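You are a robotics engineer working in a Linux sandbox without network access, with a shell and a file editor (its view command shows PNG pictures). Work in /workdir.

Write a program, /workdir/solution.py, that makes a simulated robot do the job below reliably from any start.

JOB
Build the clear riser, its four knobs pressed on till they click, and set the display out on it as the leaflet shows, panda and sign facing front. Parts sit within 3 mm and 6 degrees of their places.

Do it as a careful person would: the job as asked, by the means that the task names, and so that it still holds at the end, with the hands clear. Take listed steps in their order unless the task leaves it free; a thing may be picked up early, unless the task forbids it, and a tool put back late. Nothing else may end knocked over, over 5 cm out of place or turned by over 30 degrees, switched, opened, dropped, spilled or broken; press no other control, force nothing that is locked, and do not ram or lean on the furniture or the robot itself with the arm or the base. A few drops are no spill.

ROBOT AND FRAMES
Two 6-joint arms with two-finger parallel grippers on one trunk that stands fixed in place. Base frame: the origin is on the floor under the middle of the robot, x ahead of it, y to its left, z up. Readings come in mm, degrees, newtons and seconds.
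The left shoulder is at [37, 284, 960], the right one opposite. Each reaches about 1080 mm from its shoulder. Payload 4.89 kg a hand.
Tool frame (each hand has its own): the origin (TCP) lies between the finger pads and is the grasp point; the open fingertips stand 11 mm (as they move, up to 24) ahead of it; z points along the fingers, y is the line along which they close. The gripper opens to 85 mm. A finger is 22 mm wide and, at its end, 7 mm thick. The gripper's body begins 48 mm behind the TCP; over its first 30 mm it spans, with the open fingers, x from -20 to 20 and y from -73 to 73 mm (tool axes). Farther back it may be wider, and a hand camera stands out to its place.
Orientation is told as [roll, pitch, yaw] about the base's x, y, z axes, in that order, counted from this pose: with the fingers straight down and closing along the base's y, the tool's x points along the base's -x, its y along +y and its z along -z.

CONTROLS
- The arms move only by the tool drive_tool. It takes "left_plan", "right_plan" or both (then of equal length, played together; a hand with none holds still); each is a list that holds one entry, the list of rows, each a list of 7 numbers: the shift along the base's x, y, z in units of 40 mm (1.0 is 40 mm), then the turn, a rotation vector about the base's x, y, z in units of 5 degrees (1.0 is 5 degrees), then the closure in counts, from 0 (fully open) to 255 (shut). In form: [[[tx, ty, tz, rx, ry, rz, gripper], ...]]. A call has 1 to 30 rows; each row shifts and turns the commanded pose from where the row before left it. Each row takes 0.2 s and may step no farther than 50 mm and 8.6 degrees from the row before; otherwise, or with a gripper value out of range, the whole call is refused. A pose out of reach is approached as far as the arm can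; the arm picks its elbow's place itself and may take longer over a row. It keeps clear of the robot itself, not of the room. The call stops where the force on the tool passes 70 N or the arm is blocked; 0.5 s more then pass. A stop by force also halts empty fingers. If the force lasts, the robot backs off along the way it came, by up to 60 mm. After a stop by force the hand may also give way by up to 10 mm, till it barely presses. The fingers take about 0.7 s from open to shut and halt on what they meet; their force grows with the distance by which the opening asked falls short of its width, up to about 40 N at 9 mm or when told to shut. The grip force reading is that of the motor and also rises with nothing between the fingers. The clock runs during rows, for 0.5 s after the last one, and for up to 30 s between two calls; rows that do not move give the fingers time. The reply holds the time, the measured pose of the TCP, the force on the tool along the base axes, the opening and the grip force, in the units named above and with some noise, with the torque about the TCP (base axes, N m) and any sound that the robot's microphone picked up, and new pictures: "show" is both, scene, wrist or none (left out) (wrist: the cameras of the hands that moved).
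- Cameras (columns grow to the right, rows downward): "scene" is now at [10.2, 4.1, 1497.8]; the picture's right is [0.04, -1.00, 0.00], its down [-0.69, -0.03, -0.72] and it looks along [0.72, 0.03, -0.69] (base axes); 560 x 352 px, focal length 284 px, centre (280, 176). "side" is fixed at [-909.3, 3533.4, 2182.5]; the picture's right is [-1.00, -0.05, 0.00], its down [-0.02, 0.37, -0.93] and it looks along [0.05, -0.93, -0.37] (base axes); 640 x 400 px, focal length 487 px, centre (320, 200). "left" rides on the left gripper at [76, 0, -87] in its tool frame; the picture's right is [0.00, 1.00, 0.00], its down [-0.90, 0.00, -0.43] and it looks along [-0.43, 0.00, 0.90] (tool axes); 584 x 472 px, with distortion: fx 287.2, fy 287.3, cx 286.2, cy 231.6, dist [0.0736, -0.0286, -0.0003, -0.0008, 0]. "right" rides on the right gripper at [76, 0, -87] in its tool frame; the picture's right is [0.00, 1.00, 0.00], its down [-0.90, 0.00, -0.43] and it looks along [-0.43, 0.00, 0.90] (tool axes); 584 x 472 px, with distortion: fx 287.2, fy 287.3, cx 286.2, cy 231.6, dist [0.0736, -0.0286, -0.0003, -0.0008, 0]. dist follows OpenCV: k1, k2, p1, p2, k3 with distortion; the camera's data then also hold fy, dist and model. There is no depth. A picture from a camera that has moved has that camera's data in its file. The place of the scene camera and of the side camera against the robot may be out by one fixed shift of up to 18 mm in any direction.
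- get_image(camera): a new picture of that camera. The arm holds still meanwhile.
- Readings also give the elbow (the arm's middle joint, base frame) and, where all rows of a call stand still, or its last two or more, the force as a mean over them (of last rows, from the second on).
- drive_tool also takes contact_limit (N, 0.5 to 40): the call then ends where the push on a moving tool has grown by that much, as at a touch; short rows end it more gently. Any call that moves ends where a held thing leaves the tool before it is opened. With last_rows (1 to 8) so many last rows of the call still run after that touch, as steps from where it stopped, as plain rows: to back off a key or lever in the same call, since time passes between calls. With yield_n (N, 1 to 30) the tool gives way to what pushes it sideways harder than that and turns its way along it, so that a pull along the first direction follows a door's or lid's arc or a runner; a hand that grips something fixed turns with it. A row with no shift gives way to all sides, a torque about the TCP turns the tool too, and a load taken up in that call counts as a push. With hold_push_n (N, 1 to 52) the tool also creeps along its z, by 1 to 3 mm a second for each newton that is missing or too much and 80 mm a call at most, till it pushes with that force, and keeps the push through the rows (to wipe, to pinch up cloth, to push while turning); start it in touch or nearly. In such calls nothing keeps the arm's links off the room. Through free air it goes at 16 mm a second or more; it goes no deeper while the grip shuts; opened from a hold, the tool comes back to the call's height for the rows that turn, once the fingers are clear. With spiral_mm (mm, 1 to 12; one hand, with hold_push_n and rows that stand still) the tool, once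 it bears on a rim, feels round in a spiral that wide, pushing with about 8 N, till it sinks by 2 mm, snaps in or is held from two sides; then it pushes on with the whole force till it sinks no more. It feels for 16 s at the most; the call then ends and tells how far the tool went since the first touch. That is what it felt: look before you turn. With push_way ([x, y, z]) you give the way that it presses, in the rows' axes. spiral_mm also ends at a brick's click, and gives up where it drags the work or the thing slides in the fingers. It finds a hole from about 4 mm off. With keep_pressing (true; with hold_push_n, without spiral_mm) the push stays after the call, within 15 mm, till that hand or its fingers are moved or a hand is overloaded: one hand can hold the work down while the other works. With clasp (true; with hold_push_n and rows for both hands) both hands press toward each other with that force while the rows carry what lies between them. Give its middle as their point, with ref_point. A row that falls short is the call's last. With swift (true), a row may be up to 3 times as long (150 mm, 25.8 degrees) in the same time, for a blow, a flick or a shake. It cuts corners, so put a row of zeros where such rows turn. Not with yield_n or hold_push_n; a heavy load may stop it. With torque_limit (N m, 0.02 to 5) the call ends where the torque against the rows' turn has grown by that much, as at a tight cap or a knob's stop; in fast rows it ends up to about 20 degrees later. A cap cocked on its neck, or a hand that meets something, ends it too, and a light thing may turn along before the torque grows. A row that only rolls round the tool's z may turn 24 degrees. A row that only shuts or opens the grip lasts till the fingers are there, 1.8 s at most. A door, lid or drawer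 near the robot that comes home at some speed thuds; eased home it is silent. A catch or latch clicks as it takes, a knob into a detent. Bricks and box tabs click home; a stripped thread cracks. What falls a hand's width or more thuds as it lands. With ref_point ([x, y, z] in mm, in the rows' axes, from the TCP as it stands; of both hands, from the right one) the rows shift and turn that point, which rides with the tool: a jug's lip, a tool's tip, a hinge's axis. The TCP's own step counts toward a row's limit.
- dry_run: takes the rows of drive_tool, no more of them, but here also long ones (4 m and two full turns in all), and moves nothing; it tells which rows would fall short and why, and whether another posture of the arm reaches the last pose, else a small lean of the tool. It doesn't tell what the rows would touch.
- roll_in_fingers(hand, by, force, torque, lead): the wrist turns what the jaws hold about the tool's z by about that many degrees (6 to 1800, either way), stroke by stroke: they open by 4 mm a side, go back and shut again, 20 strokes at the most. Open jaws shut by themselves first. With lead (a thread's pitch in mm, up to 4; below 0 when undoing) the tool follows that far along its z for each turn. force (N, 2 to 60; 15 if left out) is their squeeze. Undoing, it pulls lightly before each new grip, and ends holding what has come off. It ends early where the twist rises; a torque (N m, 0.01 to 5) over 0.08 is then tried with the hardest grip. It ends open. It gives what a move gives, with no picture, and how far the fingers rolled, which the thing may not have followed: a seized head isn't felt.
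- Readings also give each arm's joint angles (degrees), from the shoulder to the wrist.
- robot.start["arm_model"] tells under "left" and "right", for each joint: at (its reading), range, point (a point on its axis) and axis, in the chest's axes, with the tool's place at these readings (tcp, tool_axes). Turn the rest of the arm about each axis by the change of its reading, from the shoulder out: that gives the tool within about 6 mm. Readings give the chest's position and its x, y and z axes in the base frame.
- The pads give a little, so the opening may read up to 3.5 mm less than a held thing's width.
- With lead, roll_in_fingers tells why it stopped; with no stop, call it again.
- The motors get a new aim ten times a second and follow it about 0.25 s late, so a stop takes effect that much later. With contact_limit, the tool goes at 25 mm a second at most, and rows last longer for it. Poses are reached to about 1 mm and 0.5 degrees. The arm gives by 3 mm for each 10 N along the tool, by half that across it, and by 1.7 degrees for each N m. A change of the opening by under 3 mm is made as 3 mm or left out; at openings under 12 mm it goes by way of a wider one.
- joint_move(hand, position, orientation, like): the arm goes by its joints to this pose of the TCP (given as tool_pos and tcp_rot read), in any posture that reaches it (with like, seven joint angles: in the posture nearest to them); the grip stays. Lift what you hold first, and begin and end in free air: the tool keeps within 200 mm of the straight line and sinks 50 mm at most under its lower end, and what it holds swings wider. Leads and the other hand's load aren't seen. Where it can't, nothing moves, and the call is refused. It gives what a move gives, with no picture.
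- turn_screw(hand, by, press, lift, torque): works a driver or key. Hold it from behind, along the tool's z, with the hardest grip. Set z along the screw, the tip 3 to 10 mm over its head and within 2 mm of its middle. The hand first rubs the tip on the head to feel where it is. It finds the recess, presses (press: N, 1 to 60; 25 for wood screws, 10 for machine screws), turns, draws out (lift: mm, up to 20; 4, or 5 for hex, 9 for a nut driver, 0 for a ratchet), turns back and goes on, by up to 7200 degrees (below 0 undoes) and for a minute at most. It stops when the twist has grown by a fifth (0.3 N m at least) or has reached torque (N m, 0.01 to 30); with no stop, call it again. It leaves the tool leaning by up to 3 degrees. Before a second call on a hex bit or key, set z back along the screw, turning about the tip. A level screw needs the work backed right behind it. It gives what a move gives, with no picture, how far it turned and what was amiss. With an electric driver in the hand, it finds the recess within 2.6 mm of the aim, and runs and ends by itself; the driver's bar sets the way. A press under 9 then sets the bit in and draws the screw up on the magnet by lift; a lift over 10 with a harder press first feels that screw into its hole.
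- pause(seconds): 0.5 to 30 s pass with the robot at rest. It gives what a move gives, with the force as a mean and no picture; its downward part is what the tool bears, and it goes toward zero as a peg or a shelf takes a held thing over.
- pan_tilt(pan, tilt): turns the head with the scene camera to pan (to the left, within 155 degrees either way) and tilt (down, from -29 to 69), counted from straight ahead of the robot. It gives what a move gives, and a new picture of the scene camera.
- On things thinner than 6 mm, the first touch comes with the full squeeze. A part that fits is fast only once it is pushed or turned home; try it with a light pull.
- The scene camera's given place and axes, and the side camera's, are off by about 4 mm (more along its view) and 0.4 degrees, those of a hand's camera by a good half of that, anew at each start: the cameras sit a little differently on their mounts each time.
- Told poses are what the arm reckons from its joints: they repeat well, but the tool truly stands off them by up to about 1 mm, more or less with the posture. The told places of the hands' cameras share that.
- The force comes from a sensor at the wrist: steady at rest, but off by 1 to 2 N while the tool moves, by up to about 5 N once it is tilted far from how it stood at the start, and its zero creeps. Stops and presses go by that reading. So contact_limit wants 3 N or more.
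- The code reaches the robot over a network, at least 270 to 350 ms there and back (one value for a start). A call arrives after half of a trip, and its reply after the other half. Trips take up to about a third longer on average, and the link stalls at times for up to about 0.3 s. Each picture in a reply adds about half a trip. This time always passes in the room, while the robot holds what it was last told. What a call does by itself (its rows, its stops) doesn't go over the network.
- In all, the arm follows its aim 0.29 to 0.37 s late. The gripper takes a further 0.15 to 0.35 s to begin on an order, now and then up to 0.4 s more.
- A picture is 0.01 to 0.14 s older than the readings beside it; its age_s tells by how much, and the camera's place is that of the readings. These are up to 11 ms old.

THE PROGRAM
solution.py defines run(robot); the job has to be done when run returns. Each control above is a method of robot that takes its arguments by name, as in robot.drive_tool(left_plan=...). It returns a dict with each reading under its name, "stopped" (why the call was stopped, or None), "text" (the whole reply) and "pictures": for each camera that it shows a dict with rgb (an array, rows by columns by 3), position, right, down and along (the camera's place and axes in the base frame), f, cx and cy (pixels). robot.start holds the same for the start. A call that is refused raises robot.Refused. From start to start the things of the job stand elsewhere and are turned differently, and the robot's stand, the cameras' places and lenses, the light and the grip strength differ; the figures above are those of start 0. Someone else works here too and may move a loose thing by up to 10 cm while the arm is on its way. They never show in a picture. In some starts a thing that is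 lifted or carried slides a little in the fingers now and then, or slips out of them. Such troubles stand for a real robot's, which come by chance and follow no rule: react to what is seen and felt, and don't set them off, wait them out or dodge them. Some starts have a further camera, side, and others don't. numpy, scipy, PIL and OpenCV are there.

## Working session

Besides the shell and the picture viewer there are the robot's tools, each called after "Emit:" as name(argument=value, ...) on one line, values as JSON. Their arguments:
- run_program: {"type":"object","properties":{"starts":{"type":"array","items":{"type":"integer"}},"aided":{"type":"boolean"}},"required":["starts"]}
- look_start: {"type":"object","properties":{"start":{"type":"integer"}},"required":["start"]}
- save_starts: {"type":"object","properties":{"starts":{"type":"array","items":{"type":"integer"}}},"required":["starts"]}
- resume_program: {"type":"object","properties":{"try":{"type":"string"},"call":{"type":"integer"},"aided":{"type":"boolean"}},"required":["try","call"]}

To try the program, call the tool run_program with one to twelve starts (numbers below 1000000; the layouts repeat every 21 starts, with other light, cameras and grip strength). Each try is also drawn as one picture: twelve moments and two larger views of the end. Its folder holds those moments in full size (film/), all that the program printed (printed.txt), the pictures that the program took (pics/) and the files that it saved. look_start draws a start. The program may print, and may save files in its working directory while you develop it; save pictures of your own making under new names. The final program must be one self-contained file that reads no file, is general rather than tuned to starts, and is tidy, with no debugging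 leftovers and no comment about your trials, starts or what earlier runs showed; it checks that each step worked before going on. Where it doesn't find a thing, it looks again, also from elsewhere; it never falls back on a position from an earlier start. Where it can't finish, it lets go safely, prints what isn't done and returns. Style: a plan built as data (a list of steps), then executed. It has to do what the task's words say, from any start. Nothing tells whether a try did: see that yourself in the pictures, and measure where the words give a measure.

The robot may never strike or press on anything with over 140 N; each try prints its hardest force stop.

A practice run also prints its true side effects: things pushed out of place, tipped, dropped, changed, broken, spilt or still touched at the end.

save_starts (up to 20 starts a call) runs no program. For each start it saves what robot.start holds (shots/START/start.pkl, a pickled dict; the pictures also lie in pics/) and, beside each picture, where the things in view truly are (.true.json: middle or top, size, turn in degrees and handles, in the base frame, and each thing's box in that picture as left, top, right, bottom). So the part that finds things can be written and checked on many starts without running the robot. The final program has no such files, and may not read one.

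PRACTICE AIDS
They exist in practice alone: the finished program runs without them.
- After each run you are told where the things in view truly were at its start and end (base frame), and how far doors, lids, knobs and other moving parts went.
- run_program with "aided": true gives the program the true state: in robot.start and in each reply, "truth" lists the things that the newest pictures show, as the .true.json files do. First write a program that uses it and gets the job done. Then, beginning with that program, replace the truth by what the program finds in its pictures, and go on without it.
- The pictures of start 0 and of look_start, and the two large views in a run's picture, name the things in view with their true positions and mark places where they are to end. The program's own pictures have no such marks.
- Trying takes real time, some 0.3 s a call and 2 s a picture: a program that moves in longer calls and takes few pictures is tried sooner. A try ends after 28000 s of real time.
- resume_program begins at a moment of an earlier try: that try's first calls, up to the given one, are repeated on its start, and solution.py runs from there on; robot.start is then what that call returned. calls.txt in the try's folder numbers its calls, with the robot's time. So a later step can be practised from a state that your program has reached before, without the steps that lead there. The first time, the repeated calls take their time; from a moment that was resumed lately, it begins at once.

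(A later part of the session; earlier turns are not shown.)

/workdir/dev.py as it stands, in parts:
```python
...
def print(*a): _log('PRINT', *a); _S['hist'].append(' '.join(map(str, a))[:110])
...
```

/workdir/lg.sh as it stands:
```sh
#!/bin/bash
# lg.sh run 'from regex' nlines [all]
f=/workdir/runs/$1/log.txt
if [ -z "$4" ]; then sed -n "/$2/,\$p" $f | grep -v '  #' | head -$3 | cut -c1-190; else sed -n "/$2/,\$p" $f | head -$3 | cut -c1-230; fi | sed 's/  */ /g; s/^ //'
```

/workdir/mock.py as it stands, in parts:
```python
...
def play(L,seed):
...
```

Emit:
run_program(starts=[45,47,48,49,50,52,53,54,55,57,59,61], aided=true)

```text
start 45: the program ran to its end; ended at 1555 s after 576 calls; force stops 0; side effects: none; picture: runs/024_start45/film.png
truly, at the start (base frame, mm): riser plinth middle [879.0, -38.0, 756.0], turned -87.0 degrees; riser post middle [910.0, 384.0, 801.0], turned -84.0 degrees; riser post middle [915.0, 337.0, 801.0], turned -84.0 degrees; riser post middle [920.0, 289.0, 801.0], turned -84.0 degrees; riser post middle [926.0, 241.0, 801.0], turned -84.0 degrees; clear riser deck middle [690.0, -38.0, 755.0], turned -90.0 degrees; small cocoa tub middle [1060.0, -174.0, 784.0], turned 88.0 degrees; small cocoa tub middle [933.0, -379.0, 784.0], turned 168.0 degrees; panda ornament middle [742.0, -440.0, 780.0], turned -159.0 degrees; oblong sweet dish middle [846.0, -344.0, 750.0], turned -179.0 degrees; foil truffle middle [810.0, -425.0, 750.0], turned -88.0 degrees; foil truffle middle [1017.0, -425.0, 750.0], turned 54.0 degrees; foil truffle middle [673.0, -436.0, 750.0], turned -13.0 degrees; roast sample tin middle [703.0, 196.0, 771.0], turned 15.0 degrees; roast sample tin middle [707.0, 340.0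, 771.0], turned 28.0 degrees; roast sample tin middle [995.0, 249.0, 771.0], turned 15.0 degrees
truly, at the end (base frame, mm): riser plinth middle [807.0, -39.0, 756.0], turned -89.0 degrees; riser post middle [807.0, -202.0, 803.0], turned -119.0 degrees; riser post middle [802.0, 123.0, 803.0], turned -89.0 degrees; riser post middle [883.0, -201.0, 803.0], turned -168.0 degrees; riser post middle [878.0, 124.0, 803.0], turned -90.0 degrees; clear riser deck middle [842.0, -39.0, 860.0], turned -89.0 degrees; small cocoa tub middle [838.0, 73.0, 894.0], turned 91.0 degrees; small cocoa tub middle [837.0, 5.0, 894.0], turned -89.0 degrees; panda ornament middle [839.0, -68.0, 890.0], turned -89.0 degrees; oblong sweet dish middle [841.0, -142.0, 860.0], turned -89.0 degrees; foil truffle middle [868.0, -141.0, 864.0], turned -74.0 degrees; foil truffle middle [841.0, -141.0, 864.0], turned 76.0 degrees; foil truffle middle [813.0, -142.0, 864.0], turned 17.0 degrees; roast sample tin middle [746.0, 86.0, 777.0], turned -4.0 degrees; roast sample tin middle [747.0, 15.0, 777.0], turned -1.0 degrees; roast sample tin middle [747.0, -55.0, 777.0], turned 1.0 degrees
4 setbacks; ['The riser is built and the display is set out.']

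start 47: the program did not end by itself; ended at 149 s after 67 calls; force stops 0; side effects: none; picture: runs/024_start47/film.png
truly, at the start (base frame, mm): riser plinth middle [873.0, -53.0, 756.0], turned -88.0 degrees; riser post middle [926.0, 346.0, 801.0], turned -94.0 degrees; riser post middle [923.0, 298.0, 801.0], turned -94.0 degrees; riser post middle [920.0, 251.0, 801.0], turned -94.0 degrees; riser post middle [917.0, 203.0, 801.0], turned -94.0 degrees; clear riser deck middle [685.0, -33.0, 755.0], turned -89.0 degrees; small cocoa tub middle [977.0, -318.0, 784.0], turned 6.0 degrees; small cocoa tub middle [677.0, -525.0, 784.0], turned -95.0 degrees; panda ornament middle [833.0, -313.0, 780.0], turned 145.0 degrees; oblong sweet dish middle [946.0, -425.0, 750.0], turned -15.0 degrees; foil truffle middle [1023.0, -213.0, 750.0], turned 121.0 degrees; foil truffle middle [693.0, -262.0, 750.0], turned 57.0 degrees; foil truffle middle [875.0, -454.0, 750.0], turned -3.0 degrees; roast sample tin middle [763.0, 355.0, 771.0], turned 117.0 degrees; roast sample tin middle [697.0, 335.0, 771.0], turned -49.0 degrees; roast sample tin middle [1003.0, 240.0, 771.0], turned -119.0 degrees
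truly, at the end (base frame, mm): riser plinth middle [806.0, -49.0, 756.0], turned -89.0 degrees; riser post middle [926.0, 346.0, 801.0], turned -94.0 degrees; riser post middle [923.0, 298.0, 801.0], turned -94.0 degrees; riser post middle [920.0, 251.0, 801.0], turned -94.0 degrees; riser post middle [917.0, 203.0, 801.0], turned -94.0 degrees; clear riser deck middle [622.0, -34.0, 755.0], turned -90.0 degrees; small cocoa tub middle [977.0, -318.0, 784.0], turned 6.0 degrees; small cocoa tub middle [677.0, -525.0, 784.0], turned -95.0 degrees; panda ornament middle [833.0, -313.0, 780.0], turned 145.0 degrees; oblong sweet dish middle [946.0, -425.0, 750.0], turned -15.0 degrees; foil truffle middle [693.0, -262.0, 750.0], turned 57.0 degrees; foil truffle middle [875.0, -454.0, 750.0], turned -3.0 degrees; roast sample tin middle [763.0, 355.0, 771.0], turned 117.0 degrees; roast sample tin middle [697.0, 335.0, 771.0], turned -49.0 degrees; roast sample tin middle [1003.0, 240.0, 771.0], turned -119.0 degrees; cocoa sign middle [697.0, -373.0, 776.0], turned -88.0 degrees

start 48: the program ran to its end; ended at 1092 s after 429 calls; force stops 0; side effects: none; picture: runs/024_start48/film.png
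truly, at the start (base frame, mm): riser plinth middle [885.0, -33.0, 756.0], turned -87.0 degrees; riser post middle [930.0, 358.0, 801.0], turned -88.0 degrees; riser post middle [931.0, 310.0, 801.0], turned -88.0 degrees; riser post middle [933.0, 262.0, 801.0], turned -88.0 degrees; riser post middle [934.0, 214.0, 801.0], turned -88.0 degrees; clear riser deck middle [672.0, -51.0, 755.0], turned -89.0 degrees; small cocoa tub middle [841.0, -503.0, 784.0], turned 95.0 degrees; small cocoa tub middle [850.0, -407.0, 784.0], turned -45.0 degrees; panda ornament middle [813.0, -302.0, 780.0], turned -164.0 degrees; oblong sweet dish middle [958.0, -344.0, 750.0], turned -30.0 degrees; foil truffle middle [699.0, -500.0, 750.0], turned 53.0 degrees; foil truffle middle [731.0, -312.0, 750.0], turned -170.0 degrees; foil truffle middle [777.0, -383.0, 750.0], turned 49.0 degrees; roast sample tin middle [737.0, 443.0, 771.0], turned -21.0 degrees; roast sample tin middle [761.0, 272.0, 771.0], turned 4.0 degrees; roast sample tin middle [680.0, 369.0, 771.0], turned 160.0 degrees
truly, at the end (base frame, mm): riser plinth middle [806.0, -11.0, 756.0], turned -90.0 degrees; riser post middle [804.0, -174.0, 803.0], turned -120.0 degrees; riser post middle [802.0, 152.0, 803.0], turned -104.0 degrees; riser post middle [879.0, -174.0, 803.0], turned -150.0 degrees; riser post middle [878.0, 153.0, 803.0], turned -89.0 degrees; clear riser deck middle [841.0, -10.0, 860.0], turned -90.0 degrees; small cocoa tub middle [838.0, 101.0, 894.0], turned 91.0 degrees; small cocoa tub middle [837.0, 33.0, 894.0], turned -90.0 degrees; panda ornament middle [838.0, -39.0, 890.0], turned -90.0 degrees; oblong sweet dish middle [838.0, -114.0, 860.0], turned -90.0 degrees;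 foil truffle middle [809.0, -113.0, 864.0], turned -154.0 degrees; foil truffle middle [839.0, -114.0, 864.0], turned 66.0 degrees; roast sample tin middle [746.0, 113.0, 777.0], turned -36.0 degrees; roast sample tin middle [746.0, 44.0, 777.0], turned -11.0 degrees; roast sample tin middle [746.0, -27.0, 777.0], turned 115.0 degrees; cocoa sign middle [746.0, -120.0, 790.0], turned -89.0 degrees
0 setbacks; ['The riser is built and the display is set out.']

start 49: the program did not end by itself; ended at 169 s after 69 calls; force stops 0; side effects: none; picture: runs/024_start49/film.png
truly, at the start (base frame, mm): riser plinth middle [865.0, -21.0, 756.0], turned -91.0 degrees; riser post middle [902.0, 452.0, 801.0], turned -87.0 degrees; riser post middle [904.0, 404.0, 801.0], turned -87.0 degrees; riser post middle [906.0, 356.0, 801.0], turned -87.0 degrees; riser post middle [909.0, 308.0, 801.0], turned -87.0 degrees; clear riser deck middle [678.0, 46.0, 755.0], turned -94.0 degrees; small cocoa tub middle [788.0, -397.0, 784.0], turned -47.0 degrees; small cocoa tub middle [656.0, -419.0, 784.0], turned -171.0 degrees; panda ornament middle [872.0, -351.0, 780.0], turned 104.0 degrees; oblong sweet dish middle [1058.0, -296.0, 750.0], turned 175.0 degrees; foil truffle middle [944.0, -276.0, 750.0], turned -143.0 degrees; foil truffle middle [1013.0, -386.0, 750.0], turned -180.0 degrees; foil truffle middle [913.0, -417.0, 750.0], turned -93.0 degrees; roast sample tin middle [694.0, 343.0, 771.0], turned 82.0 degrees; roast sample tin middle [696.0, 276.0, 771.0], turned -31.0 degrees; roast sample tin middle [807.0, 494.0, 771.0], turned -12.0 degrees
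truly, at the end (base frame, mm): riser plinth middle [804.0, 17.0, 756.0], turned -90.0 degrees; riser post middle [902.0, 452.0, 801.0], turned -87.0 degrees; riser post middle [909.0, 308.0, 801.0], turned -87.0 degrees; clear riser deck middle [620.0, 45.0, 755.0], turned -90.0 degrees; small cocoa tub middle [788.0, -397.0, 784.0], turned -47.0 degrees; small cocoa tub middle [656.0, -419.0, 784.0], turned -171.0 degrees; panda ornament middle [872.0, -351.0, 780.0], turned 104.0 degrees; oblong sweet dish middle [1058.0, -296.0, 750.0], turned 175.0 degrees; foil truffle middle [944.0, -276.0, 750.0], turned -143.0 degrees; foil truffle middle [913.0, -417.0, 750.0], turned -93.0 degrees; roast sample tin middle [694.0, 343.0, 771.0], turned 82.0 degrees; roast sample tin middle [696.0, 276.0, 771.0], turned -31.0 degrees; roast sample tin middle [807.0, 494.0, 771.0], turned -12.0 degrees; cocoa sign middle [650.0, -258.0, 776.0], turned -102.0 degrees; riser knob middle [804.0, 259.0, 749.0], turned -66.0 degrees; riser knob middle [913.0, 248.0, 749.0], turned -62.0 degrees

start 50: the program did not end by itself; ended at 161 s after 68 calls; force stops 0; side effects: none; picture: runs/024_start50/film.png
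truly, at the start (base frame, mm): riser plinth middle [863.0, 41.0, 756.0], turned -91.0 degrees; riser post middle [970.0, 463.0, 801.0], turned -107.0 degrees; riser post middle [957.0, 417.0, 801.0], turned -107.0 degrees; riser post middle [943.0, 371.0, 801.0], turned -107.0 degrees; riser post middle [929.0, 325.0, 801.0], turned -107.0 degrees; clear riser deck middle [679.0, 57.0, 755.0], turned -89.0 degrees; small cocoa tub middle [898.0, -401.0, 784.0], turned 128.0 degrees; small cocoa tub middle [796.0, -337.0, 784.0], turned 56.0 degrees; panda ornament middle [684.0, -174.0, 780.0], turned 160.0 degrees; oblong sweet dish middle [903.0, -241.0, 750.0], turned -82.0 degrees; foil truffle middle [802.0, -417.0, 750.0], turned -132.0 degrees; foil truffle middle [651.0, -275.0, 750.0], turned -36.0 degrees; foil truffle middle [842.0, -480.0, 750.0], turned 173.0 degrees; roast sample tin middle [773.0, 341.0, 771.0], turned -169.0 degrees; roast sample tin middle [858.0, 456.0, 771.0], turned -63.0 degrees; roast sample tin middle [697.0, 459.0, 771.0], turned 175.0 degrees
truly, at the end (base frame, mm): riser plinth middle [806.0, 48.0, 756.0], turned -90.0 degrees; riser post middle [970.0, 463.0, 801.0], turned -107.0 degrees; riser post middle [957.0, 417.0, 801.0], turned -107.0 degrees; riser post middle [943.0, 371.0, 801.0], turned -107.0 degrees; riser post middle [929.0, 325.0, 801.0], turned -107.0 degrees; clear riser deck middle [623.0, 77.0, 755.0], turned -90.0 degrees; small cocoa tub middle [898.0, -401.0, 784.0], turned 128.0 degrees; small cocoa tub middle [796.0, -337.0, 784.0], turned 56.0 degrees; panda ornament middle [684.0, -174.0, 780.0], turned 160.0 degrees; oblong sweet dish middle [903.0, -241.0, 750.0], turned -82.0 degrees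; roast sample tin middle [773.0, 341.0, 771.0], turned -169.0 degrees; roast sample tin middle [858.0, 456.0, 771.0], turned -63.0 degrees; roast sample tin middle [697.0, 459.0, 771.0], turned 175.0 degrees; riser knob middle [791.0, 289.0, 749.0], turned -96.0 degrees; riser knob middle [837.0, 347.0, 749.0], turned -64.0 degrees; address label middle [758.0, 785.0, 815.0], turned -90.0 degrees

start 52: the program ran to its end; ended at 123 s after 49 calls; force stops 0; side effects: none; picture: runs/024_start52/film.png
truly, at the start (base frame, mm): riser plinth middle [879.0, -82.0, 756.0], turned -88.0 degrees; riser post middle [926.0, 342.0, 801.0], turned -90.0 degrees; riser post middle [926.0, 294.0, 801.0], turned -90.0 degrees; riser post middle [926.0, 246.0, 801.0], turned -90.0 degrees; riser post middle [926.0, 198.0, 801.0], turned -90.0 degrees; clear riser deck middle [679.0, -59.0, 755.0], turned -94.0 degrees; small cocoa tub middle [659.0, -307.0, 784.0], turned 81.0 degrees; small cocoa tub middle [929.0, -353.0, 784.0], turned 166.0 degrees; panda ornament middle [995.0, -523.0, 780.0], turned 15.0 degrees; oblong sweet dish middle [770.0, -337.0, 750.0], turned -99.0 degrees; foil truffle middle [924.0, -545.0, 750.0], turned -28.0 degrees; foil truffle middle [1087.0, -240.0, 750.0], turned -71.0 degrees; foil truffle middle [686.0, -568.0, 750.0], turned -59.0 degrees; roast sample tin middle [733.0, 293.0, 771.0], turned -134.0 degrees; roast sample tin middle [848.0, 405.0, 771.0], turned -91.0 degrees; roast sample tin middle [1002.0, 275.0, 771.0], turned -15.0 degrees
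truly, at the end (base frame, mm): riser plinth middle [879.0, -82.0, 756.0], turned -88.0 degrees; riser post middle [926.0, 342.0, 801.0], turned -90.0 degrees; riser post middle [926.0, 294.0, 801.0], turned -90.0 degrees; riser post middle [926.0, 246.0, 801.0], turned -90.0 degrees; riser post middle [926.0, 198.0, 801.0], turned -90.0 degrees; clear riser deck middle [679.0, -59.0, 755.0], turned -94.0 degrees; small cocoa tub middle [659.0, -307.0, 784.0], turned 81.0 degrees; small cocoa tub middle [929.0, -353.0, 784.0], turned 166.0 degrees; panda ornament middle [995.0, -523.0, 780.0], turned 15.0 degrees; oblong sweet dish middle [770.0, -337.0, 750.0], turned -99.0 degrees; foil truffle middle [924.0, -545.0, 750.0], turned -28.0 degrees; foil truffle middle [1087.0, -240.0, 750.0], turned -71.0 degrees; foil truffle middle [686.0, -568.0, 750.0], turned -59.0 degrees; roast sample tin middle [733.0, 293.0, 771.0], turned -134.0 degrees; roast sample tin middle [848.0, 405.0, 771.0], turned -91.0 degrees; roast sample tin middle [1002.0, 275.0, 771.0], turned -15.0 degrees
0 setbacks; ["Stopped: there is no room to slide the deck. Not done: slide the deck to the table's edge; draw the plinth wit"]

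start 53: the program ran to its end; ended at 1087 s after 413 calls; force stops 0; side effects: none; picture: runs/024_start53/film.png
truly, at the start (base frame, mm): riser plinth middle [902.0, 46.0, 756.0], turned -84.0 degrees; riser post middle [973.0, 454.0, 801.0], turned -107.0 degrees; riser post middle [959.0, 408.0, 801.0], turned -107.0 degrees; riser post middle [945.0, 362.0, 801.0], turned -107.0 degrees; riser post middle [931.0, 317.0, 801.0], turned -107.0 degrees; clear riser deck middle [683.0, 16.0, 755.0], turned -91.0 degrees; small cocoa tub middle [1014.0, -379.0, 784.0], turned 84.0 degrees; small cocoa tub middle [858.0, -400.0, 784.0], turned 72.0 degrees; panda ornament middle [641.0, -237.0, 780.0], turned 44.0 degrees; oblong sweet dish middle [828.0, -221.0, 750.0], turned 86.0 degrees; foil truffle middle [654.0, -432.0, 750.0], turned 106.0 degrees; foil truffle middle [1060.0, -166.0, 750.0], turned 11.0 degrees; foil truffle middle [907.0, -325.0, 750.0], turned 112.0 degrees; roast sample tin middle [652.0, 303.0, 771.0], turned -32.0 degrees; roast sample tin middle [776.0, 437.0, 771.0], turned -52.0 degrees; roast sample tin middle [779.0, 338.0, 771.0], turned 149.0 degrees
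truly, at the end (base frame, mm): riser plinth middle [803.0, 10.0, 756.0], turned -89.0 degrees; riser post middle [804.0, -153.0, 803.0], turned -146.0 degrees; riser post middle [798.0, 173.0, 803.0], turned -118.0 degrees; riser post middle [880.0, -151.0, 803.0], turned -174.0 degrees; riser post middle [874.0, 174.0, 803.0], turned -119.0 degrees; clear riser deck middle [838.0, 11.0, 860.0], turned -89.0 degrees; small cocoa tub middle [833.0, 123.0, 894.0], turned 91.0 degrees; small cocoa tub middle [836.0, 54.0, 894.0], turned 91.0 degrees; panda ornament middle [835.0, -17.0, 890.0], turned -89.0 degrees; oblong sweet dish middle [837.0, -93.0, 860.0], turned 91.0 degrees; foil truffle middle [836.0, -92.0, 864.0], turned -8.0 degrees; foil truffle middle [808.0, -93.0, 864.0], turned 134.0 degrees; roast sample tin middle [742.0, 134.0, 777.0], turned -46.0 degrees; roast sample tin middle [743.0, 64.0, 777.0], turned -82.0 degrees; roast sample tin middle [743.0, -7.0, 777.0], turned 120.0 degrees; cocoa sign middle [746.0, -101.0, 790.0], turned -89.0 degrees
0 setbacks; ['The riser is built and the display is set out.']

start 54: the program ran to its end; ended at 1351 s after 522 calls; force stops 0; side effects: rd panda on the floor; picture: runs/024_start54/film.png
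truly, at the start (base frame, mm): riser plinth middle [899.0, 6.0, 756.0], turned -84.0 degrees; riser post middle [978.0, 448.0, 801.0], turned -117.0 degrees; riser post middle [956.0, 406.0, 801.0], turned -117.0 degrees; riser post middle [934.0, 363.0, 801.0], turned -117.0 degrees; riser post middle [912.0, 320.0, 801.0], turned -117.0 degrees; clear riser deck middle [684.0, 4.0, 755.0], turned -86.0 degrees; small cocoa tub middle [924.0, -241.0, 784.0], turned -80.0 degrees; small cocoa tub middle [745.0, -460.0, 784.0], turned 82.0 degrees; panda ornament middle [660.0, -250.0, 780.0], turned -177.0 degrees; oblong sweet dish middle [840.0, -370.0, 750.0], turned -171.0 degrees; foil truffle middle [1047.0, -221.0, 750.0], turned 85.0 degrees; foil truffle middle [622.0, -331.0, 750.0], turned 33.0 degrees; foil truffle middle [961.0, -365.0, 750.0], turned 94.0 degrees; roast sample tin middle [689.0, 517.0, 771.0], turned -92.0 degrees; roast sample tin middle [636.0, 395.0, 771.0], turned -30.0 degrees; roast sample tin middle [731.0, 243.0, 771.0], turned -105.0 degrees
truly, at the end (base frame, mm): riser plinth middle [805.0, 20.0, 756.0], turned -89.0 degrees; riser post middle [804.0, -143.0, 803.0], turned -150.0 degrees; riser post middle [801.0, 183.0, 803.0], turned -135.0 degrees; riser post middle [880.0, -142.0, 803.0], turned -150.0 degrees; clear riser deck middle [840.0, 21.0, 860.0], turned -90.0 degrees; small cocoa tub middle [837.0, 133.0, 894.0], turned -90.0 degrees; small cocoa tub middle [837.0, 63.0, 894.0], turned 91.0 degrees; panda ornament middle [565.0, -506.0, 19.0], turned -118.0 degrees; oblong sweet dish middle [837.0, -82.0, 860.0], turned -90.0 degrees; foil truffle middle [622.0, -331.0, 750.0], turned 33.0 degrees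; foil truffle middle [961.0, -365.0, 750.0], turned 94.0 degrees; roast sample tin middle [744.0, 144.0, 777.0], turned -107.0 degrees; roast sample tin middle [745.0, 73.0, 777.0], turned -59.0 degrees; roast sample tin middle [746.0, 4.0, 777.0], turned -119.0 degrees; cocoa sign middle [746.0, -91.0, 790.0], turned -89.0 degrees; riser knob middle [876.0, 184.0, 859.0], turned -121.0 degrees
4 setbacks; ['Stopped: the panda is nowhere to be seen. Not done: set the panda on its mark; lay truffle 1 in the dish; lay ']

start 55: the program ran to its end; ended at 1354 s after 502 calls; force stops 0; side effects: none; picture: runs/024_start55/film.png
truly, at the start (base frame, mm): riser plinth middle [1009.0, -108.0, 756.0], turned -170.0 degrees; riser post middle [941.0, 372.0, 801.0], turned -102.0 degrees; riser post middle [931.0, 325.0, 801.0], turned -102.0 degrees; riser post middle [921.0, 278.0, 801.0], turned -102.0 degrees; riser post middle [911.0, 231.0, 801.0], turned -102.0 degrees; clear riser deck middle [690.0, 36.0, 755.0], turned -90.0 degrees; small cocoa tub middle [650.0, -211.0, 784.0], turned 112.0 degrees; small cocoa tub middle [755.0, -475.0, 784.0], turned -90.0 degrees; panda ornament middle [737.0, -272.0, 780.0], turned -63.0 degrees; oblong sweet dish middle [835.0, -365.0, 750.0], turned 82.0 degrees; foil truffle middle [950.0, -472.0, 750.0], turned -77.0 degrees; foil truffle middle [601.0, -108.0, 750.0], turned -79.0 degrees; foil truffle middle [749.0, -393.0, 750.0], turned 155.0 degrees; roast sample tin middle [653.0, 380.0, 771.0], turned -5.0 degrees; roast sample tin middle [791.0, 489.0, 771.0], turned 13.0 degrees; roast sample tin middle [805.0, 200.0, 771.0], turned 44.0 degrees
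truly, at the end (base frame, mm): riser plinth middle [799.0, 10.0, 756.0], turned -91.0 degrees; riser post middle [795.0, -153.0, 803.0], turned -135.0 degrees; riser post middle [798.0, 174.0, 803.0], turned -121.0 degrees; riser post middle [871.0, -153.0, 803.0], turned -150.0 degrees; riser post middle [874.0, 172.0, 803.0], turned -105.0 degrees; clear riser deck middle [834.0, 9.0, 860.0], turned -91.0 degrees; small cocoa tub middle [832.0, 121.0, 894.0], turned 90.0 degrees; small cocoa tub middle [833.0, 50.0, 894.0], turned -90.0 degrees; panda ornament middle [829.0, -19.0, 890.0], turned -91.0 degrees; oblong sweet dish middle [830.0, -94.0, 860.0], turned 90.0 degrees; foil truffle middle [860.0, -93.0, 864.0], turned -38.0 degrees; foil truffle middle [800.0, -94.0, 864.0], turned -165.0 degrees; foil truffle middle [830.0, -93.0, 864.0], turned -172.0 degrees; roast sample tin middle [742.0, 137.0, 777.0], turned -21.0 degrees; roast sample tin middle [740.0, 66.0, 777.0], turned -18.0 degrees; roast sample tin middle [739.0, -5.0, 777.0], turned 28.0 degrees
2 setbacks; ['The riser is built and the display is set out.']

start 57: the program ran to its end; ended at 1408 s after 518 calls; force stops 0; side effects: none; picture: runs/024_start57/film.png
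truly, at the start (base frame, mm): riser plinth middle [875.0, 36.0, 756.0], turned -90.0 degrees; riser post middle [942.0, 480.0, 801.0], turned -76.0 degrees; riser post middle [954.0, 433.0, 801.0], turned -76.0 degrees; riser post middle [966.0, 387.0, 801.0], turned -76.0 degrees; riser post middle [977.0, 340.0, 801.0], turned -76.0 degrees; clear riser deck middle [687.0, 76.0, 755.0], turned -85.0 degrees; small cocoa tub middle [1053.0, -121.0, 784.0], turned -71.0 degrees; small cocoa tub middle [1010.0, -218.0, 784.0], turned -65.0 degrees; panda ornament middle [832.0, -387.0, 780.0], turned 15.0 degrees; oblong sweet dish middle [699.0, -214.0, 750.0], turned 146.0 degrees; foil truffle middle [911.0, -384.0, 750.0], turned 100.0 degrees; foil truffle middle [916.0, -305.0, 750.0], turned -106.0 degrees; foil truffle middle [710.0, -455.0, 750.0], turned -163.0 degrees; roast sample tin middle [985.0, 269.0, 771.0], turned 3.0 degrees; roast sample tin middle [721.0, 374.0, 771.0], turned -129.0 degrees; roast sample tin middle [732.0, 489.0, 771.0], turned 178.0 degrees
truly, at the end (base frame, mm): riser plinth middle [808.0, 61.0, 756.0], turned -90.0 degrees; riser post middle [806.0, -102.0, 803.0], turned -122.0 degrees; riser post middle [805.0, 224.0, 803.0], turned -90.0 degrees; riser post middle [882.0, -102.0, 803.0], turned -135.0 degrees; riser post middle [881.0, 224.0, 803.0], turned -78.0 degrees; clear riser deck middle [842.0, 60.0, 860.0], turned -90.0 degrees; small cocoa tub middle [840.0, 172.0, 894.0], turned -89.0 degrees; small cocoa tub middle [840.0, 103.0, 894.0], turned -90.0 degrees; panda ornament middle [838.0, 32.0, 890.0], turned -92.0 degrees; oblong sweet dish middle [839.0, -44.0, 860.0], turned 90.0 degrees; foil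 truffle middle [839.0, -44.0, 864.0], turned 111.0 degrees; foil truffle middle [810.0, -44.0, 864.0], turned -92.0 degrees; roast sample tin middle [748.0, 185.0, 777.0], turned 33.0 degrees; roast sample tin middle [748.0, 115.0, 777.0], turned -144.0 degrees; roast sample tin middle [749.0, 45.0, 777.0], turned 132.0 degrees; cocoa sign middle [748.0, -51.0, 790.0], turned -90.0 degrees
3 setbacks; ['The riser is built and the display is set out.']

start 59: the program ran to its end; ended at 478 s after 175 calls; force stops 0; side effects: none; picture: runs/024_start59/film.png
truly, at the start (base frame, mm): riser plinth middle [867.0, 47.0, 756.0], turned -90.0 degrees; riser post middle [972.0, 442.0, 801.0], turned -107.0 degrees; riser post middle [957.0, 396.0, 801.0], turned -107.0 degrees; riser post middle [943.0, 351.0, 801.0], turned -107.0 degrees; riser post middle [929.0, 305.0, 801.0], turned -107.0 degrees; clear riser deck middle [677.0, 39.0, 755.0], turned -91.0 degrees; small cocoa tub middle [1036.0, -65.0, 784.0], turned -69.0 degrees; small cocoa tub middle [1039.0, -158.0, 784.0], turned -139.0 degrees; panda ornament middle [703.0, -443.0, 780.0], turned -54.0 degrees; oblong sweet dish middle [857.0, -232.0, 750.0], turned -127.0 degrees; foil truffle middle [1008.0, -310.0, 750.0], turned -138.0 degrees; foil truffle middle [979.0, -374.0, 750.0], turned 77.0 degrees; foil truffle middle [700.0, -199.0, 750.0], turned -94.0 degrees; roast sample tin middle [679.0, 376.0, 771.0], turned 99.0 degrees; roast sample tin middle [743.0, 524.0, 771.0], turned -11.0 degrees; roast sample tin middle [686.0, 280.0, 771.0], turned 149.0 degrees
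truly, at the end (base frame, mm): riser plinth middle [805.0, 39.0, 756.0], turned -89.0 degrees; riser post middle [1022.0, 280.0, 748.0], turned -173.0 degrees; riser post middle [800.0, 202.0, 803.0], turned -120.0 degrees; riser post middle [880.0, -124.0, 803.0], turned -150.0 degrees; riser post middle [876.0, 202.0, 803.0], turned -119.0 degrees; clear riser deck middle [620.0, 39.0, 755.0], turned -90.0 degrees; small cocoa tub middle [850.0, -390.0, 784.0], turned -90.0 degrees; small cocoa tub middle [1039.0, -158.0, 784.0], turned -139.0 degrees; panda ornament middle [703.0, -443.0, 780.0], turned -54.0 degrees; oblong sweet dish middle [857.0, -232.0, 750.0], turned -127.0 degrees; foil truffle middle [1008.0, -310.0, 750.0], turned -138.0 degrees; foil truffle middle [979.0, -374.0, 750.0], turned 77.0 degrees; foil truffle middle [700.0, -199.0, 750.0], turned -94.0 degrees; roast sample tin middle [679.0, 376.0, 771.0], turned 99.0 degrees; roast sample tin middle [743.0, 524.0, 771.0], turned -11.0 degrees; roast sample tin middle [686.0, 280.0, 771.0], turned 149.0 degrees
2 setbacks; ['Stopped: there is no way to get at the post. Not done: stand post 4 in the plinth; stand the sign in its slot;']

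start 61: the program ran to its end; ended at 1198 s after 465 calls; force stops 0; side effects: none; picture: runs/024_start61/film.png
truly, at the start (base frame, mm): riser plinth middle [881.0, 56.0, 756.0], turned -83.0 degrees; riser post middle [920.0, 457.0, 801.0], turned -68.0 degrees; riser post middle [937.0, 412.0, 801.0], turned -68.0 degrees; riser post middle [955.0, 368.0, 801.0], turned -68.0 degrees; riser post middle [973.0, 323.0, 801.0], turned -68.0 degrees; clear riser deck middle [686.0, 14.0, 755.0], turned -89.0 degrees; small cocoa tub middle [961.0, -199.0, 784.0], turned -113.0 degrees; small cocoa tub middle [719.0, -431.0, 784.0], turned 135.0 degrees; panda ornament middle [941.0, -403.0, 780.0], turned 138.0 degrees; oblong sweet dish middle [784.0, -215.0, 750.0], turned -94.0 degrees; foil truffle middle [1028.0, -257.0, 750.0], turned 113.0 degrees; foil truffle middle [892.0, -232.0, 750.0], turned 153.0 degrees; foil truffle middle [963.0, -276.0, 750.0], turned 82.0 degrees; roast sample tin middle [771.0, 555.0, 771.0], turned 111.0 degrees; roast sample tin middle [731.0, 392.0, 771.0], turned -1.0 degrees; roast sample tin middle [667.0, 374.0, 771.0], turned 72.0 degrees
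truly, at the end (base frame, mm): riser plinth middle [807.0, 53.0, 756.0], turned -89.0 degrees; riser post middle [806.0, -109.0, 803.0], turned -107.0 degrees; riser post middle [802.0, 217.0, 803.0], turned -74.0 degrees; riser post middle [882.0, -108.0, 803.0], turned -165.0 degrees; riser post middle [878.0, 218.0, 803.0], turned -74.0 degrees; clear riser deck middle [842.0, 53.0, 860.0], turned -89.0 degrees; small cocoa tub middle [837.0, 164.0, 894.0], turned -89.0 degrees; small cocoa tub middle [838.0, 97.0, 894.0], turned 91.0 degrees; panda ornament middle [839.0, 25.0, 890.0], turned -92.0 degrees; oblong sweet dish middle [840.0, -50.0, 860.0], turned -89.0 degrees; foil truffle middle [811.0, -50.0, 864.0], turned 171.0 degrees; foil truffle middle [840.0, -49.0, 864.0], turned 102.0 degrees; roast sample tin middle [745.0, 178.0, 777.0], turned 97.0 degrees; roast sample tin middle [746.0, 107.0, 777.0], turned -30.0 degrees; roast sample tin middle [747.0, 38.0, 777.0], turned 28.0 degrees; cocoa sign middle [748.0, -58.0, 790.0], turned -89.0 degrees
2 setbacks; ['The riser is built and the display is set out.']
```

```bash
cd /workdir; for s in 47 49 50; do echo == $s; ls runs/024_start$s | grep -v '^p0' | tr '\n' ' '; cat runs/024_start$s/printed.txt | tail -3 | cut -c1-200; tail -3 runs/024_start$s/log.txt | cut -c1-160; tail -2 runs/024_start$s/calls.txt | cut -c1-200; done; free -m | head -2; cat /sys/fs/cgroup/memory.max /sys/fs/cgroup/memory.events 2>/dev/null | tr '\n' ' '; python fr.py 024 | cut -c1-260; cat /tmp/m1.txt /tmp/m2.txt | grep -c ' ok '; grep -h FAIL /tmp/m?.txt | cut -c1-200
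```

```text
== 47
calls.txt film film.png log.txt pics printed.txt solution.py  148.5   look p026_slide_l 
 148.5   confirm plinth True n 500 share 0.88 like 0.62 [805.9 -48.8 740. ] -89.3 err [-0.2  0.2  0. ] yaw -0.3 tilt 0.0/0
 148.5 STEP bring forward what the riser would shut off call 67
66 148.5 s drive_tool
67 148.8 s get_image
== 49
calls.txt film film.png log.txt pics printed.txt solution.py  168.0   look p026_slide_l 
 168.0   confirm plinth True n 457 share 0.80 like 0.62 [803.1  16.7 740. ] -90.4 err [-1.  -0.3  0. ] yaw -0.4 tilt 0.0/0
 168.0 STEP bring forward what the riser would shut off call 69
68 168.0 s drive_tool
69 168.3 s get_image
== 50
calls.txt film film.png log.txt pics printed.txt solution.py  159.9   look p026_slide_r 
 159.9   confirm plinth True n 483 share 0.86 like 0.59 [805.3  47.  740. ] -90.4 err [-0.8 -1.   0. ] yaw -0.4 tilt 0.0/0
 159.9 STEP bring forward what the riser would shut off call 68
67 159.9 s drive_tool
68 160.2 s get_image
               total        used        free      shared  buff/cache   available
Mem:            3984         350        3657          13         202        3634
== 024_start45
  508 !yellow tin OUT id(upright/0) mv
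  1009 !green tub OUT id(lying0/89) mv id(lying0/89) mv id(upright/0) mv
  1323 !deck≠was
  1451 !met truffle id(upright/0) mv
  END cpu 123 calls 575 pics 153
  GRADE knob unseen; knob unseen; knob unseen; knob unseen; sign unseen; tub [-0.8, -2.0, 0.0] y0 t0; truffle [-0.6, -1.9, 0.2] y0 t0
== 024_start47
== 024_start48
  END cpu 80 calls 428 pics 101
  GRADE knob unseen; knob unseen; knob unseen; knob unseen; sign unseen
== 024_start49
== 024_start50
== 024_start52
  122 !Stopped: there is no room to slide the deck. Not done: slide the deck to the table's edge;
  END cpu 17 calls 48 pics 22
  GRADE BAD post far y0 t0; BAD post far y0 t0; BAD post far y0 t0; BAD post far y0 t0; BAD tin far y0 t0; BAD tin far y0 t0; BAD tin far y0 t0; BAD knob far y0 t0; BAD knob far y0 t0; BAD knob far y0 t0; BAD knob far y0 t0; BAD sign far y-4 t0; BAD deck far y
== 024_start53
  END cpu 77 calls 412 pics 99
  GRADE knob unseen; knob unseen; knob unseen; knob unseen; sign unseen; truffle [-0.7, -1.8, 0.2] y0 t0
== 024_start54
  246 !post does not go down into its placex2 mv !post does not go down into its place
  1154 !panda OUT !Stopped: the panda is nowhere to be seen. Not done: set the panda on its mark; lay truffle
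  END cpu 84 calls 521 pics 117
  GRADE knob unseen; knob unseen; knob unseen; knob unseen; BAD panda far y-29 t101; dish [-1.1, -1.7, 0.0] y-1 t0; BAD truffle far y0 t0; BAD truffle far y0 t0; BAD truffle far y0 t0
== 024_start55
  280 !plinth OUT id(upright/0) mv
  834 !knob≠was id(upright/None e99) mv
  END cpu 95 calls 501 pics 131
  GRADE knob unseen; knob unseen; knob unseen; knob unseen; sign unseen; BAD tub [3.0, 0.9, 0.0] y1 t0; panda [0.9, -2.4, 0.0] y-0 t0; truffle [1.2, -1.6, 0.2] y0 t0
== 024_start57
  221 !post OUT mv
  629 !knob OUT id(lying0/None e99) mv id(lying0/None e99) mv id(upright/None e99) mv
  1186 !deck≠was
  END cpu 107 calls 517 pics 131
  GRADE knob unseen; knob unseen; knob unseen; knob unseen; sign unseen; deck [0.7, -1.7, 0.0] y-0 t0; panda [0.6, -2.7, 0.0] y-2 t0; dish [1.5, -2.0, 0.0] y-0 t0; truffle [1.6, -2.0, 0.2] y0 t0; truffle [1.5, -2.0, 0.2] y0 t0; truffle [1.4, -2.0, 0.2] y0 t0
== 024_start59
  226 !green tub≠put id(upright/0)
  431 !post OUT id(lying0/90) !Stopped: there is no way to get at the post. Not done: stand post 4 in the plinth; stand t
  END cpu 69 calls 174 pics 57
  GRADE BAD post far y0 t0; BAD tin far y0 t0; BAD tin far y0 t0; BAD tin far y0 t0; knob unseen; knob unseen; knob unseen; knob unseen; sign unseen; BAD deck far y-1 t0; BAD tub far y-50 t0; BAD tub far y-50 t0; BAD panda far y35 t0; BAD dish far y-38 t0; BAD
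== 024_start61
  618 !noclose knob id(upright/None e99) mv
  748 !knob OUT id(upright/None e99) mv
  END cpu 83 calls 464 pics 116
  GRADE knob unseen; knob unseen; knob unseen; knob unseen; sign unseen; tub [2.2, -0.6, 0.0] y0 t0
120
```

```bash
cd /workdir && dmesg 2>/dev/null | grep -i -E "oom|killed" | tail -3; cat > t30.py <<'E'
from mock import *
import resource
r=lambda:resource.getrusage(0).ru_maxrss//1024
print('start',r()); play(7,0); print('peak MB',r())
E
python t30.py; ./lg.sh 024_start55 'STEP set the red tub' 16 all | cut -c1-190; ./lg.sh 024_start55 'STEP look the display' 14 | cut -c1-150
```

```text
start 94
7 0 ok 20  30s
peak MB 795
1088.5 STEP set the red tub on its mark call 401
1088.5 plan red tub upright [ 754.5 -474.6 740. ] -> [830.7 52.9 850. ] R c2.2 w46 o61 | lean 15 roll 69 spare 218 | lean 15 roll 110 spare 33 0.3s
1093.6 #402 l 15 d [-200.8 398.4 78.5] g 64 -> [629.3, 519.8, 1059.7] F [0.0, 0.8, 0.6] w 63.7 0.0 
1099.1 #403 r 18 d [ 125.5 44.3 -180.6] g 73 -> [755.4, -475.2, 879.4] F [-2.4, 0.4, -1.1] w 60.9 0.1 
1099.1 look p107_take_r 
1099.1 confirm red tub True n 148 share 0.89 like 0.37 [ 755. -474.3 740. ] 90.0 err [-0. 0.7 -0. ] yaw 0.0 tilt 0.0/0
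1101.1 #405 r 2 d [-0.4 -0.2 0. ] g 73 -> [755.3, -475.3, 879.4] F [-2.6, 0.6, -1.1] w 60.9 0.0 
1105.4 #406 r 16 d [ -0.3 -0.1 -71.5] g 73 {'contact_limit': 6} -> [754.6, -475.7, 807.6] F [-2.0, 0.5, -1.2] w 60.9 0.0 
1107.8 #407 r 4 d [0. 0. 0.] g 135 -> [754.6, -475.8, 807.6] F [-2.0, 0.8, -1.3] w 45.1 20.4 
1114.9 #408 r 30 d [ 52.9 366.8 175.9] g 135 -> [808.1, -108.1, 983.2] F [-2.1, 0.0, -1.9] w 45.1 20.3 
1118.3 #409 r 12 d [ 12.5 156.8 64. ] g 135 -> [820.8, 48.8, 1047.0] F [-2.0, 0.0, -1.9] w 45.1 20.7 
1118.3 look p108_set_down_r held err [ 0.7 0.4 -0.6] yaw -0.2 tilt 0.4/0
1118.3 confirm deck True n 21 share 0.68 like 0.87 [833.6 9.9 845. ] -90.5 err [-0.4 0.9 0. ] yaw 0.5 tilt 0.0/0
1120.3 #411 r 2 d [-0.5 -1.1 0. ] g 135 -> [819.8, 47.8, 1048.1] F [-2.1, 0.8, -1.6] w 45.1 20.2 
1127.3 #412 r 30 d [ 11.1 3.6 -128. ] g 135 {'contact_limit': 4} -> [830.0, 50.4, 919.8] F [-2.1, 0.1, -2.0] w 45.1 20.5 
1129.2 #413 r 3 d [ 0. 0. -4.5] g 135 {'contact_limit': 4} -> [829.9, 50.7, 917.8] F [-2.3, 0.6, -0.6] w 45.1 20.3 stopped in row 3: TOUCH
1294.6 STEP look the display over call 478
1298.6 look p125_look_at_ends_r 
1301.8 look p126_look_at_ends_r 
1301.8 confirm deck True n 157 share 0.90 like 0.97 [834.2 9.6 845. ] -90.5 err [0.2 0.6 0. ] yaw 0.5 tilt 0.0/0
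1301.8 confirm red tub True n 204 share 0.81 like 0.78 [829.1 51.2 850. ] 90.1 err [-0.9 0.2 -0. ] yaw 0.1 tilt 0.0/0
1301.8 confirm green tub True n 154 share 0.91 like 0.58 [831.6 121.5 850. ] 89.4 err [-0.4 0.5 -0. ] yaw -0.6 tilt 0.0/0
1301.8 confirm panda True n 275 share 0.70 like 0.74 [829.3 -18.7 850. ] -90.4 err [ 0.3 0.3 -0.5] yaw 0.6 tilt 0.0/0
1301.8 confirm dish True n 157 share 0.91 like 0.97 [830.4 -93.4 850. ] 90.2 err [0.4 0.6 0. ] yaw 0.2 tilt 0.0/0
1301.8 confirm truffle True n 49 share 0.82 like 0.61 [830.4 -92.7 854. ] 30.2 err [ 0.4 0.3 -0.3] yaw 0.0 tilt 0.0/0
1301.8 confirm truffle True n 62 share 0.85 like 0.72 [859.5 -92.9 854. ] 45.2 err [-0.5 0.1 -0.3] yaw -0.0 tilt 0.0/0
1301.8 confirm truffle True n 79 share 0.87 like 0.72 [800.4 -93.8 854. ] -89.8 err [ 0.4 0.2 -0.3] yaw 0.0 tilt 0.0/0
1301.8 plan red tub upright [829.1 51.2 850. ] -> [831.4 52.7 850. ] L c0.5 w46 o61 | lean 0 roll -73 spare 49 | lean 0 roll -74 spare 47 0.3s
1312.0 look p127_take_l 
1312.0 confirm red tub True n 110 share 0.81 like 0.09 [829.6 53.4 850. ] 89.8 err [-0.4 2.4 -0. ] yaw -0.2 tilt 0.0/0
```

```bash
cd /workdir && grep -E "discover|confirm" runs/024_start52/log.txt | cut -c1-150 | head -40; ./lg.sh 024_start54 'STEP stand post 2' 42 all | cut -c1-175
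```

```text
  27.0   discover plinth True upright like 0.74 [879.1 -79.1 740. ] -88.2  0.8s
  27.0   discover rack True upright like 0.88 [926.2 271.2 740. ] 90.1  0.4s
  27.0   discover leaflet True upright like 0.80 [1085.7  141.7  740. ] -102.4  0.8s
  27.0   discover deck True upright like 0.62 [1114.   195.9  740. ] -92.1  1.4s
  27.0   discover red tub True upright like 0.89 [ 928.9 -350.6  740. ] -14.5  0.2s
  27.0   discover green tub True upright like 0.56 [ 657.8 -304.6  740. ] 80.8  0.3s
  27.0   discover yellow tin True upright like 0.84 [732.8 294.6 740. ] 0.0  0.2s
  27.0   discover orange tin True upright like 0.75 [849.1 405.1 740. ] 0.0  0.2s
  27.0   discover blue tin True upright like 0.71 [1002.9  275.8  740. ] 0.0  0.2s
  27.0   discover sign in holder True upright like 0.93 [ 760.3 -444.6  740. ] 88.3  0.3s
  27.0   discover panda True upright like 0.91 [ 995.2 -521.3  740. ] 15.6  0.6s
  27.0   discover dish True upright like 0.96 [ 769.3 -334.5  740. ] 80.7  0.3s
  27.0   discover truffle True upright like 0.74 [ 923.2 -543.9  740. ] 0.0  0.2s
  27.0   discover truffle True upright like 0.61 [1088.1 -238.1  740. ] 0.0  0.1s
  27.0   discover truffle True upright like 0.81 [ 684.7 -566.8  740. ] 0.0  0.1s
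  27.0   discover knob True upright like 0.73 [871.5 195.  740. ] 0.0  0.2s
  27.0   discover knob True upright like 0.67 [793.  284.9 740. ] 0.0  0.2s
  27.0   discover knob True upright like 0.65 [760.7 202.2 740. ] 0.0  0.2s
  27.0   discover knob True upright like 0.66 [845.5 287.4 740. ] 0.0  0.2s
 110.4   confirm plinth True n 1097 share 0.75 like 0.73 [879.8 -83.  740. ] -88.2 err [ 0.7 -1.   0. ] yaw -0.2 tilt 0.0/0
 110.4   confirm rack True n 531 share 0.75 like 0.90 [927.2 268.9 740. ] 90.2 no truth
 110.4   confirm leaflet False n 148 share 0.27 like 0.75 [1085.7  141.7  740. ] -102.4 no truth
 110.4   confirm red tub True n 172 share 0.75 like 0.81 [ 929.6 -353.1  740. ] -14.6 err [ 0.6 -0.1 -0. ] yaw -0.6 tilt 0.0/0
 110.4   confirm green tub True n 150 share 0.76 like 0.51 [ 659.7 -307.   740. ] 80.8 err [ 0.7 -0.  -0. ] yaw -0.2 tilt 0.0/0
 110.4   confirm yellow tin True n 143 share 0.51 like 0.87 [733.7 291.7 740. ] 0.0 err [ 0.7 -1.3 -0.2] yaw -0.0 tilt 0.0/0
 110.4   confirm orange tin True n 141 share 0.60 like 0.77 [850.2 403.3 740. ] 0.0 err [ 2.2 -1.7 -0.2] yaw 0.0 tilt 0.0/0
 110.4   confirm blue tin True n 90 share 0.65 like 0.79 [1003.5  273.7  740. ] 0.0 err [ 1.5 -1.3 -0.2] yaw 0.0 tilt 0.0/0
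 110.4   confirm sign in holder True n 299 share 0.69 like 0.98 [ 761.8 -447.3  740. ] 88.5 err [ 0.8 -0.3 -0. ] yaw 0.5 tilt 0.0/0
 110.4   confirm panda True n 153 share 0.82 like 0.90 [ 995.7 -523.3  740. ] 15.2 err [ 0.7 -0.3 -0.5] yaw 0.2 tilt 0.0/0
 110.4   confirm dish True n 184 share 0.90 like 0.98 [ 770.9 -336.6  740. ] 80.7 err [0.9 0.4 0. ] yaw -0.3 tilt 0.0/0
 110.4   confirm truffle True n 62 share 1.00 like 0.71 [ 924.1 -545.7  740. ] 0.0 no truth
 110.4   confirm truffle True n 54 share 1.00 like 0.58 [1087.6 -241.2  740. ] 0.0 no truth
 110.4   confirm truffle True n 29 share 1.00 like 0.74 [ 686.5 -569.1  740. ] 0.0 no truth
 110.4   confirm knob True n 52 share 0.81 like 0.77 [872.5 192.  740. ] 0.0 err [ 0.5 -1.  -0. ] yaw -0.0 tilt 0.0/0
 110.4   confirm knob True n 59 share 0.88 like 0.68 [793.4 283.  740. ] 0.0 err [33.4 82.  -0. ] yaw -0.0 tilt 0.0/0
 110.4   confirm knob True n 55 share 0.80 like 0.67 [760.9 200.  740. ] 0.0 err [ 0.9 -1.  -0. ] yaw -0.0 tilt 0.0/0
 110.4   confirm knob True n 39 share 0.76 like 0.72 [845.9 284.9 740. ] 0.0 err [-26.1  91.9  -0. ] yaw -0.0 tilt 0.0/0
422.8 STEP stand post 2 in the plinth call 168
422.8 plan post upright [933.5 361.6 745. ] -> [ 878.8 -143.1 747. ] L c4.1 w15 o30 | lean 25 roll -2 spare 147 | lean 25 roll -3 spare 28 0.5s
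427.7 #169 l 12 d [ 56.4 175.5 0.2] g 165 -> [930.4, 361.6, 910.3] F [0.2, -0.4, -0.2] w 29.6 0.1 
427.7 look p038_take_l 
427.7 confirm rack True n 337 share 0.89 like 0.80 [944.5 383.1 740. ] 62.7 no truth
429.8 #171 l 2 d [-0.1 0. 0. ] g 165 -> [930.4, 361.3, 910.2] F [0.2, -0.4, -0.6] w 29.9 0.1 
434.5 #172 l 19 d [ -0.1 0.3 -88.4] g 165 {'contact_limit': 6} -> [930.2, 361.3, 822.0] F [-0.6, -0.8, 0.0] w 29.6 0.0 
436.9 #173 l 4 d [0. 0. 0.] g 246 -> [930.1, 361.3, 821.9] F [-0.6, -0.7, -0.5] w 14.8 34.1 
443.9 #174 l 30 d [ -41.2 -380.8 67. ] g 246 -> [890.0, -18.9, 888.3] F [-0.3, -0.2, -0.2] w 14.8 34.1 
446.9 #175 l 10 d [ -13.2 -121.9 0. ] g 246 -> [877.4, -140.5, 888.4] F [-0.2, 0.1, -0.7] w 14.8 34.1 
446.9 look p039_set_down_l held err [-0.6 -0.1 0.1] yaw 0.0 tilt 0.2/1
446.9 confirm plinth True n 55 share 0.72 like 0.47 [803.8 19.6 740. ] -89.5 err [-1.3 -0.4 0. ] yaw -0.5 tilt 0.0/0
448.9 #177 l 2 d [-1.6 -0.5 0. ] g 246 -> [875.9, -141.2, 888.8] F [-0.2, 0.0, -0.5] w 14.8 34.2 
455.4 #178 l 25 d [ -0.1 0.2 -66.9] g 246 {'contact_limit': 4} -> [875.9, -140.7, 823.9] F [-0.6, 0.0, 0.4] w 14.8 34.5 stopped in row 25: TOUCH
457.5 #179 l 4 d [0. 0. 0.] g 190 -> [875.9, -140.7, 823.9] F [-1.3, -0.2, -0.3] w 21.6 0.1 
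459.6 #180 l 5 d [ 0. 0. 88.] g 190 -> [876.2, -140.5, 911.6] F [-0.2, -0.8, -0.4] w 21.6 0.0 
459.6 look p040_check_l 
459.6 confirm plinth True n 154 share 0.82 like 0.99 [803.8 19.3 740. ] -89.5 err [-1.3 -0.7 0. ] yaw -0.5 tilt 0.0/0
459.6 confirm post True n 122 share 0.85 like 0.06 [ 878.5 -143. 747. ] 30.5 err [-1.5 -1. 0.6] yaw 0.0 tilt 0.0/0
459.6 STEP stand post 3 in the plinth call 181
459.6 plan post upright [955.5 404.5 745. ] -> [799.8 182.3 747. ] L c0.4 w15 o30 | lean 0 roll 40 spare 25 | lean 0 roll 38 spare 144 0.5s
466.3 #182 l 20 d [ 79.3 545. -4. ] g 165 -> [955.1, 403.8, 907.8] F [1.0, -0.3, -0.3] w 30.4 0.1 
466.3 look p041_take_l 
466.3 confirm rack True n 262 share 0.77 like 0.98 [944.2 382.8 740. ] 62.7 no truth
468.3 #184 l 2 d [0.1 0.3 0. ] g 165 -> [955.1, 403.6, 907.8] F [0.5, -0.1, -0.5] w 30.4 0.0 
473.1 #185 l 19 d [ 0.1 0.5 -88.3] g 165 {'contact_limit': 6} -> [954.9, 403.7, 820.2] F [0.2, -0.6, 0.3] w 30.4 0.1 
475.4 #186 l 4 d [0. 0. 0.] g 246 -> [954.8, 403.7, 820.2] F [0.2, -0.9, 0.0] w 14.8 35.0 
481.5 #187 l 25 d [-155.6 -221.7 67.6] g 246 -> [800.4, 182.4, 887.4] F [0.6, -0.5, -0.4] w 14.8 34.9 
481.5 look p042_set_down_l held err [-1.1 -1.2 0.9] yaw -0.0 tilt 0.1/0
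481.5 confirm plinth True n 255 share 0.80 like 0.74 [804.1 19.5 740. ] -89.5 err [-1. -0.5 0. ] yaw -0.5 tilt 0.0/0
483.5 #189 l 2 d [-0.8 -0.2 0. ] g 246 -> [799.3, 182.6, 887.1] F [0.2, -0.1, -0.6] w 14.8 35.4 
489.7 #190 l 25 d [ 0.3 -0.4 -66.9] g 246 {'contact_limit': 4} -> [799.3, 182.4, 822.2] F [0.0, -0.1, 1.1] w 14.8 34.9 stopped in row 25: TOUCH
491.7 #191 l 4 d [0. 0. 0.] g 190 -> [799.3, 182.4, 822.2] F [-0.1, -0.3, 0.6] w 21.6 0.0 
493.8 #192 l 5 d [ 0. 0. 87.4] g 190 -> [799.0, 182.2, 909.3] F [-0.6, -0.6, -1.4] w 21.6 0.0 
493.8 look p043_check_l 
493.8 confirm plinth True n 346 share 0.84 like 0.82 [804.2 19.2 740. ] -89.5 err [-0.9 -0.8 0. ] yaw -0.5 tilt 0.0/0
493.8 confirm post True n 93 share 0.86 like 0.01 [800.2 181.6 747. ] 45.5 err [-0.8 -1.4 0.6] yaw 0.0 tilt 0.0/0
493.8 STEP stand post 4 in the plinth call 193
493.8 plan post upright [977.3 446.8 745. ] -> [ 803.2 -143.9 747. ] L c1.2 w15 o30 | lean 10 roll -8 spare 47 | lean 10 roll -1 spare 31 0.6s
499.1 #194 l 13 d [177.1 264.5 -0.2] g 165 -> [976.3, 447.0, 909.1] F [0.4, -0.4, -0.3] w 30.4 0.0 
499.1 look p044_take_l 
499.1 confirm rack True n 220 share 0.87 like 0.96 [944.4 383.2 740. ] 62.8 no truth
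```

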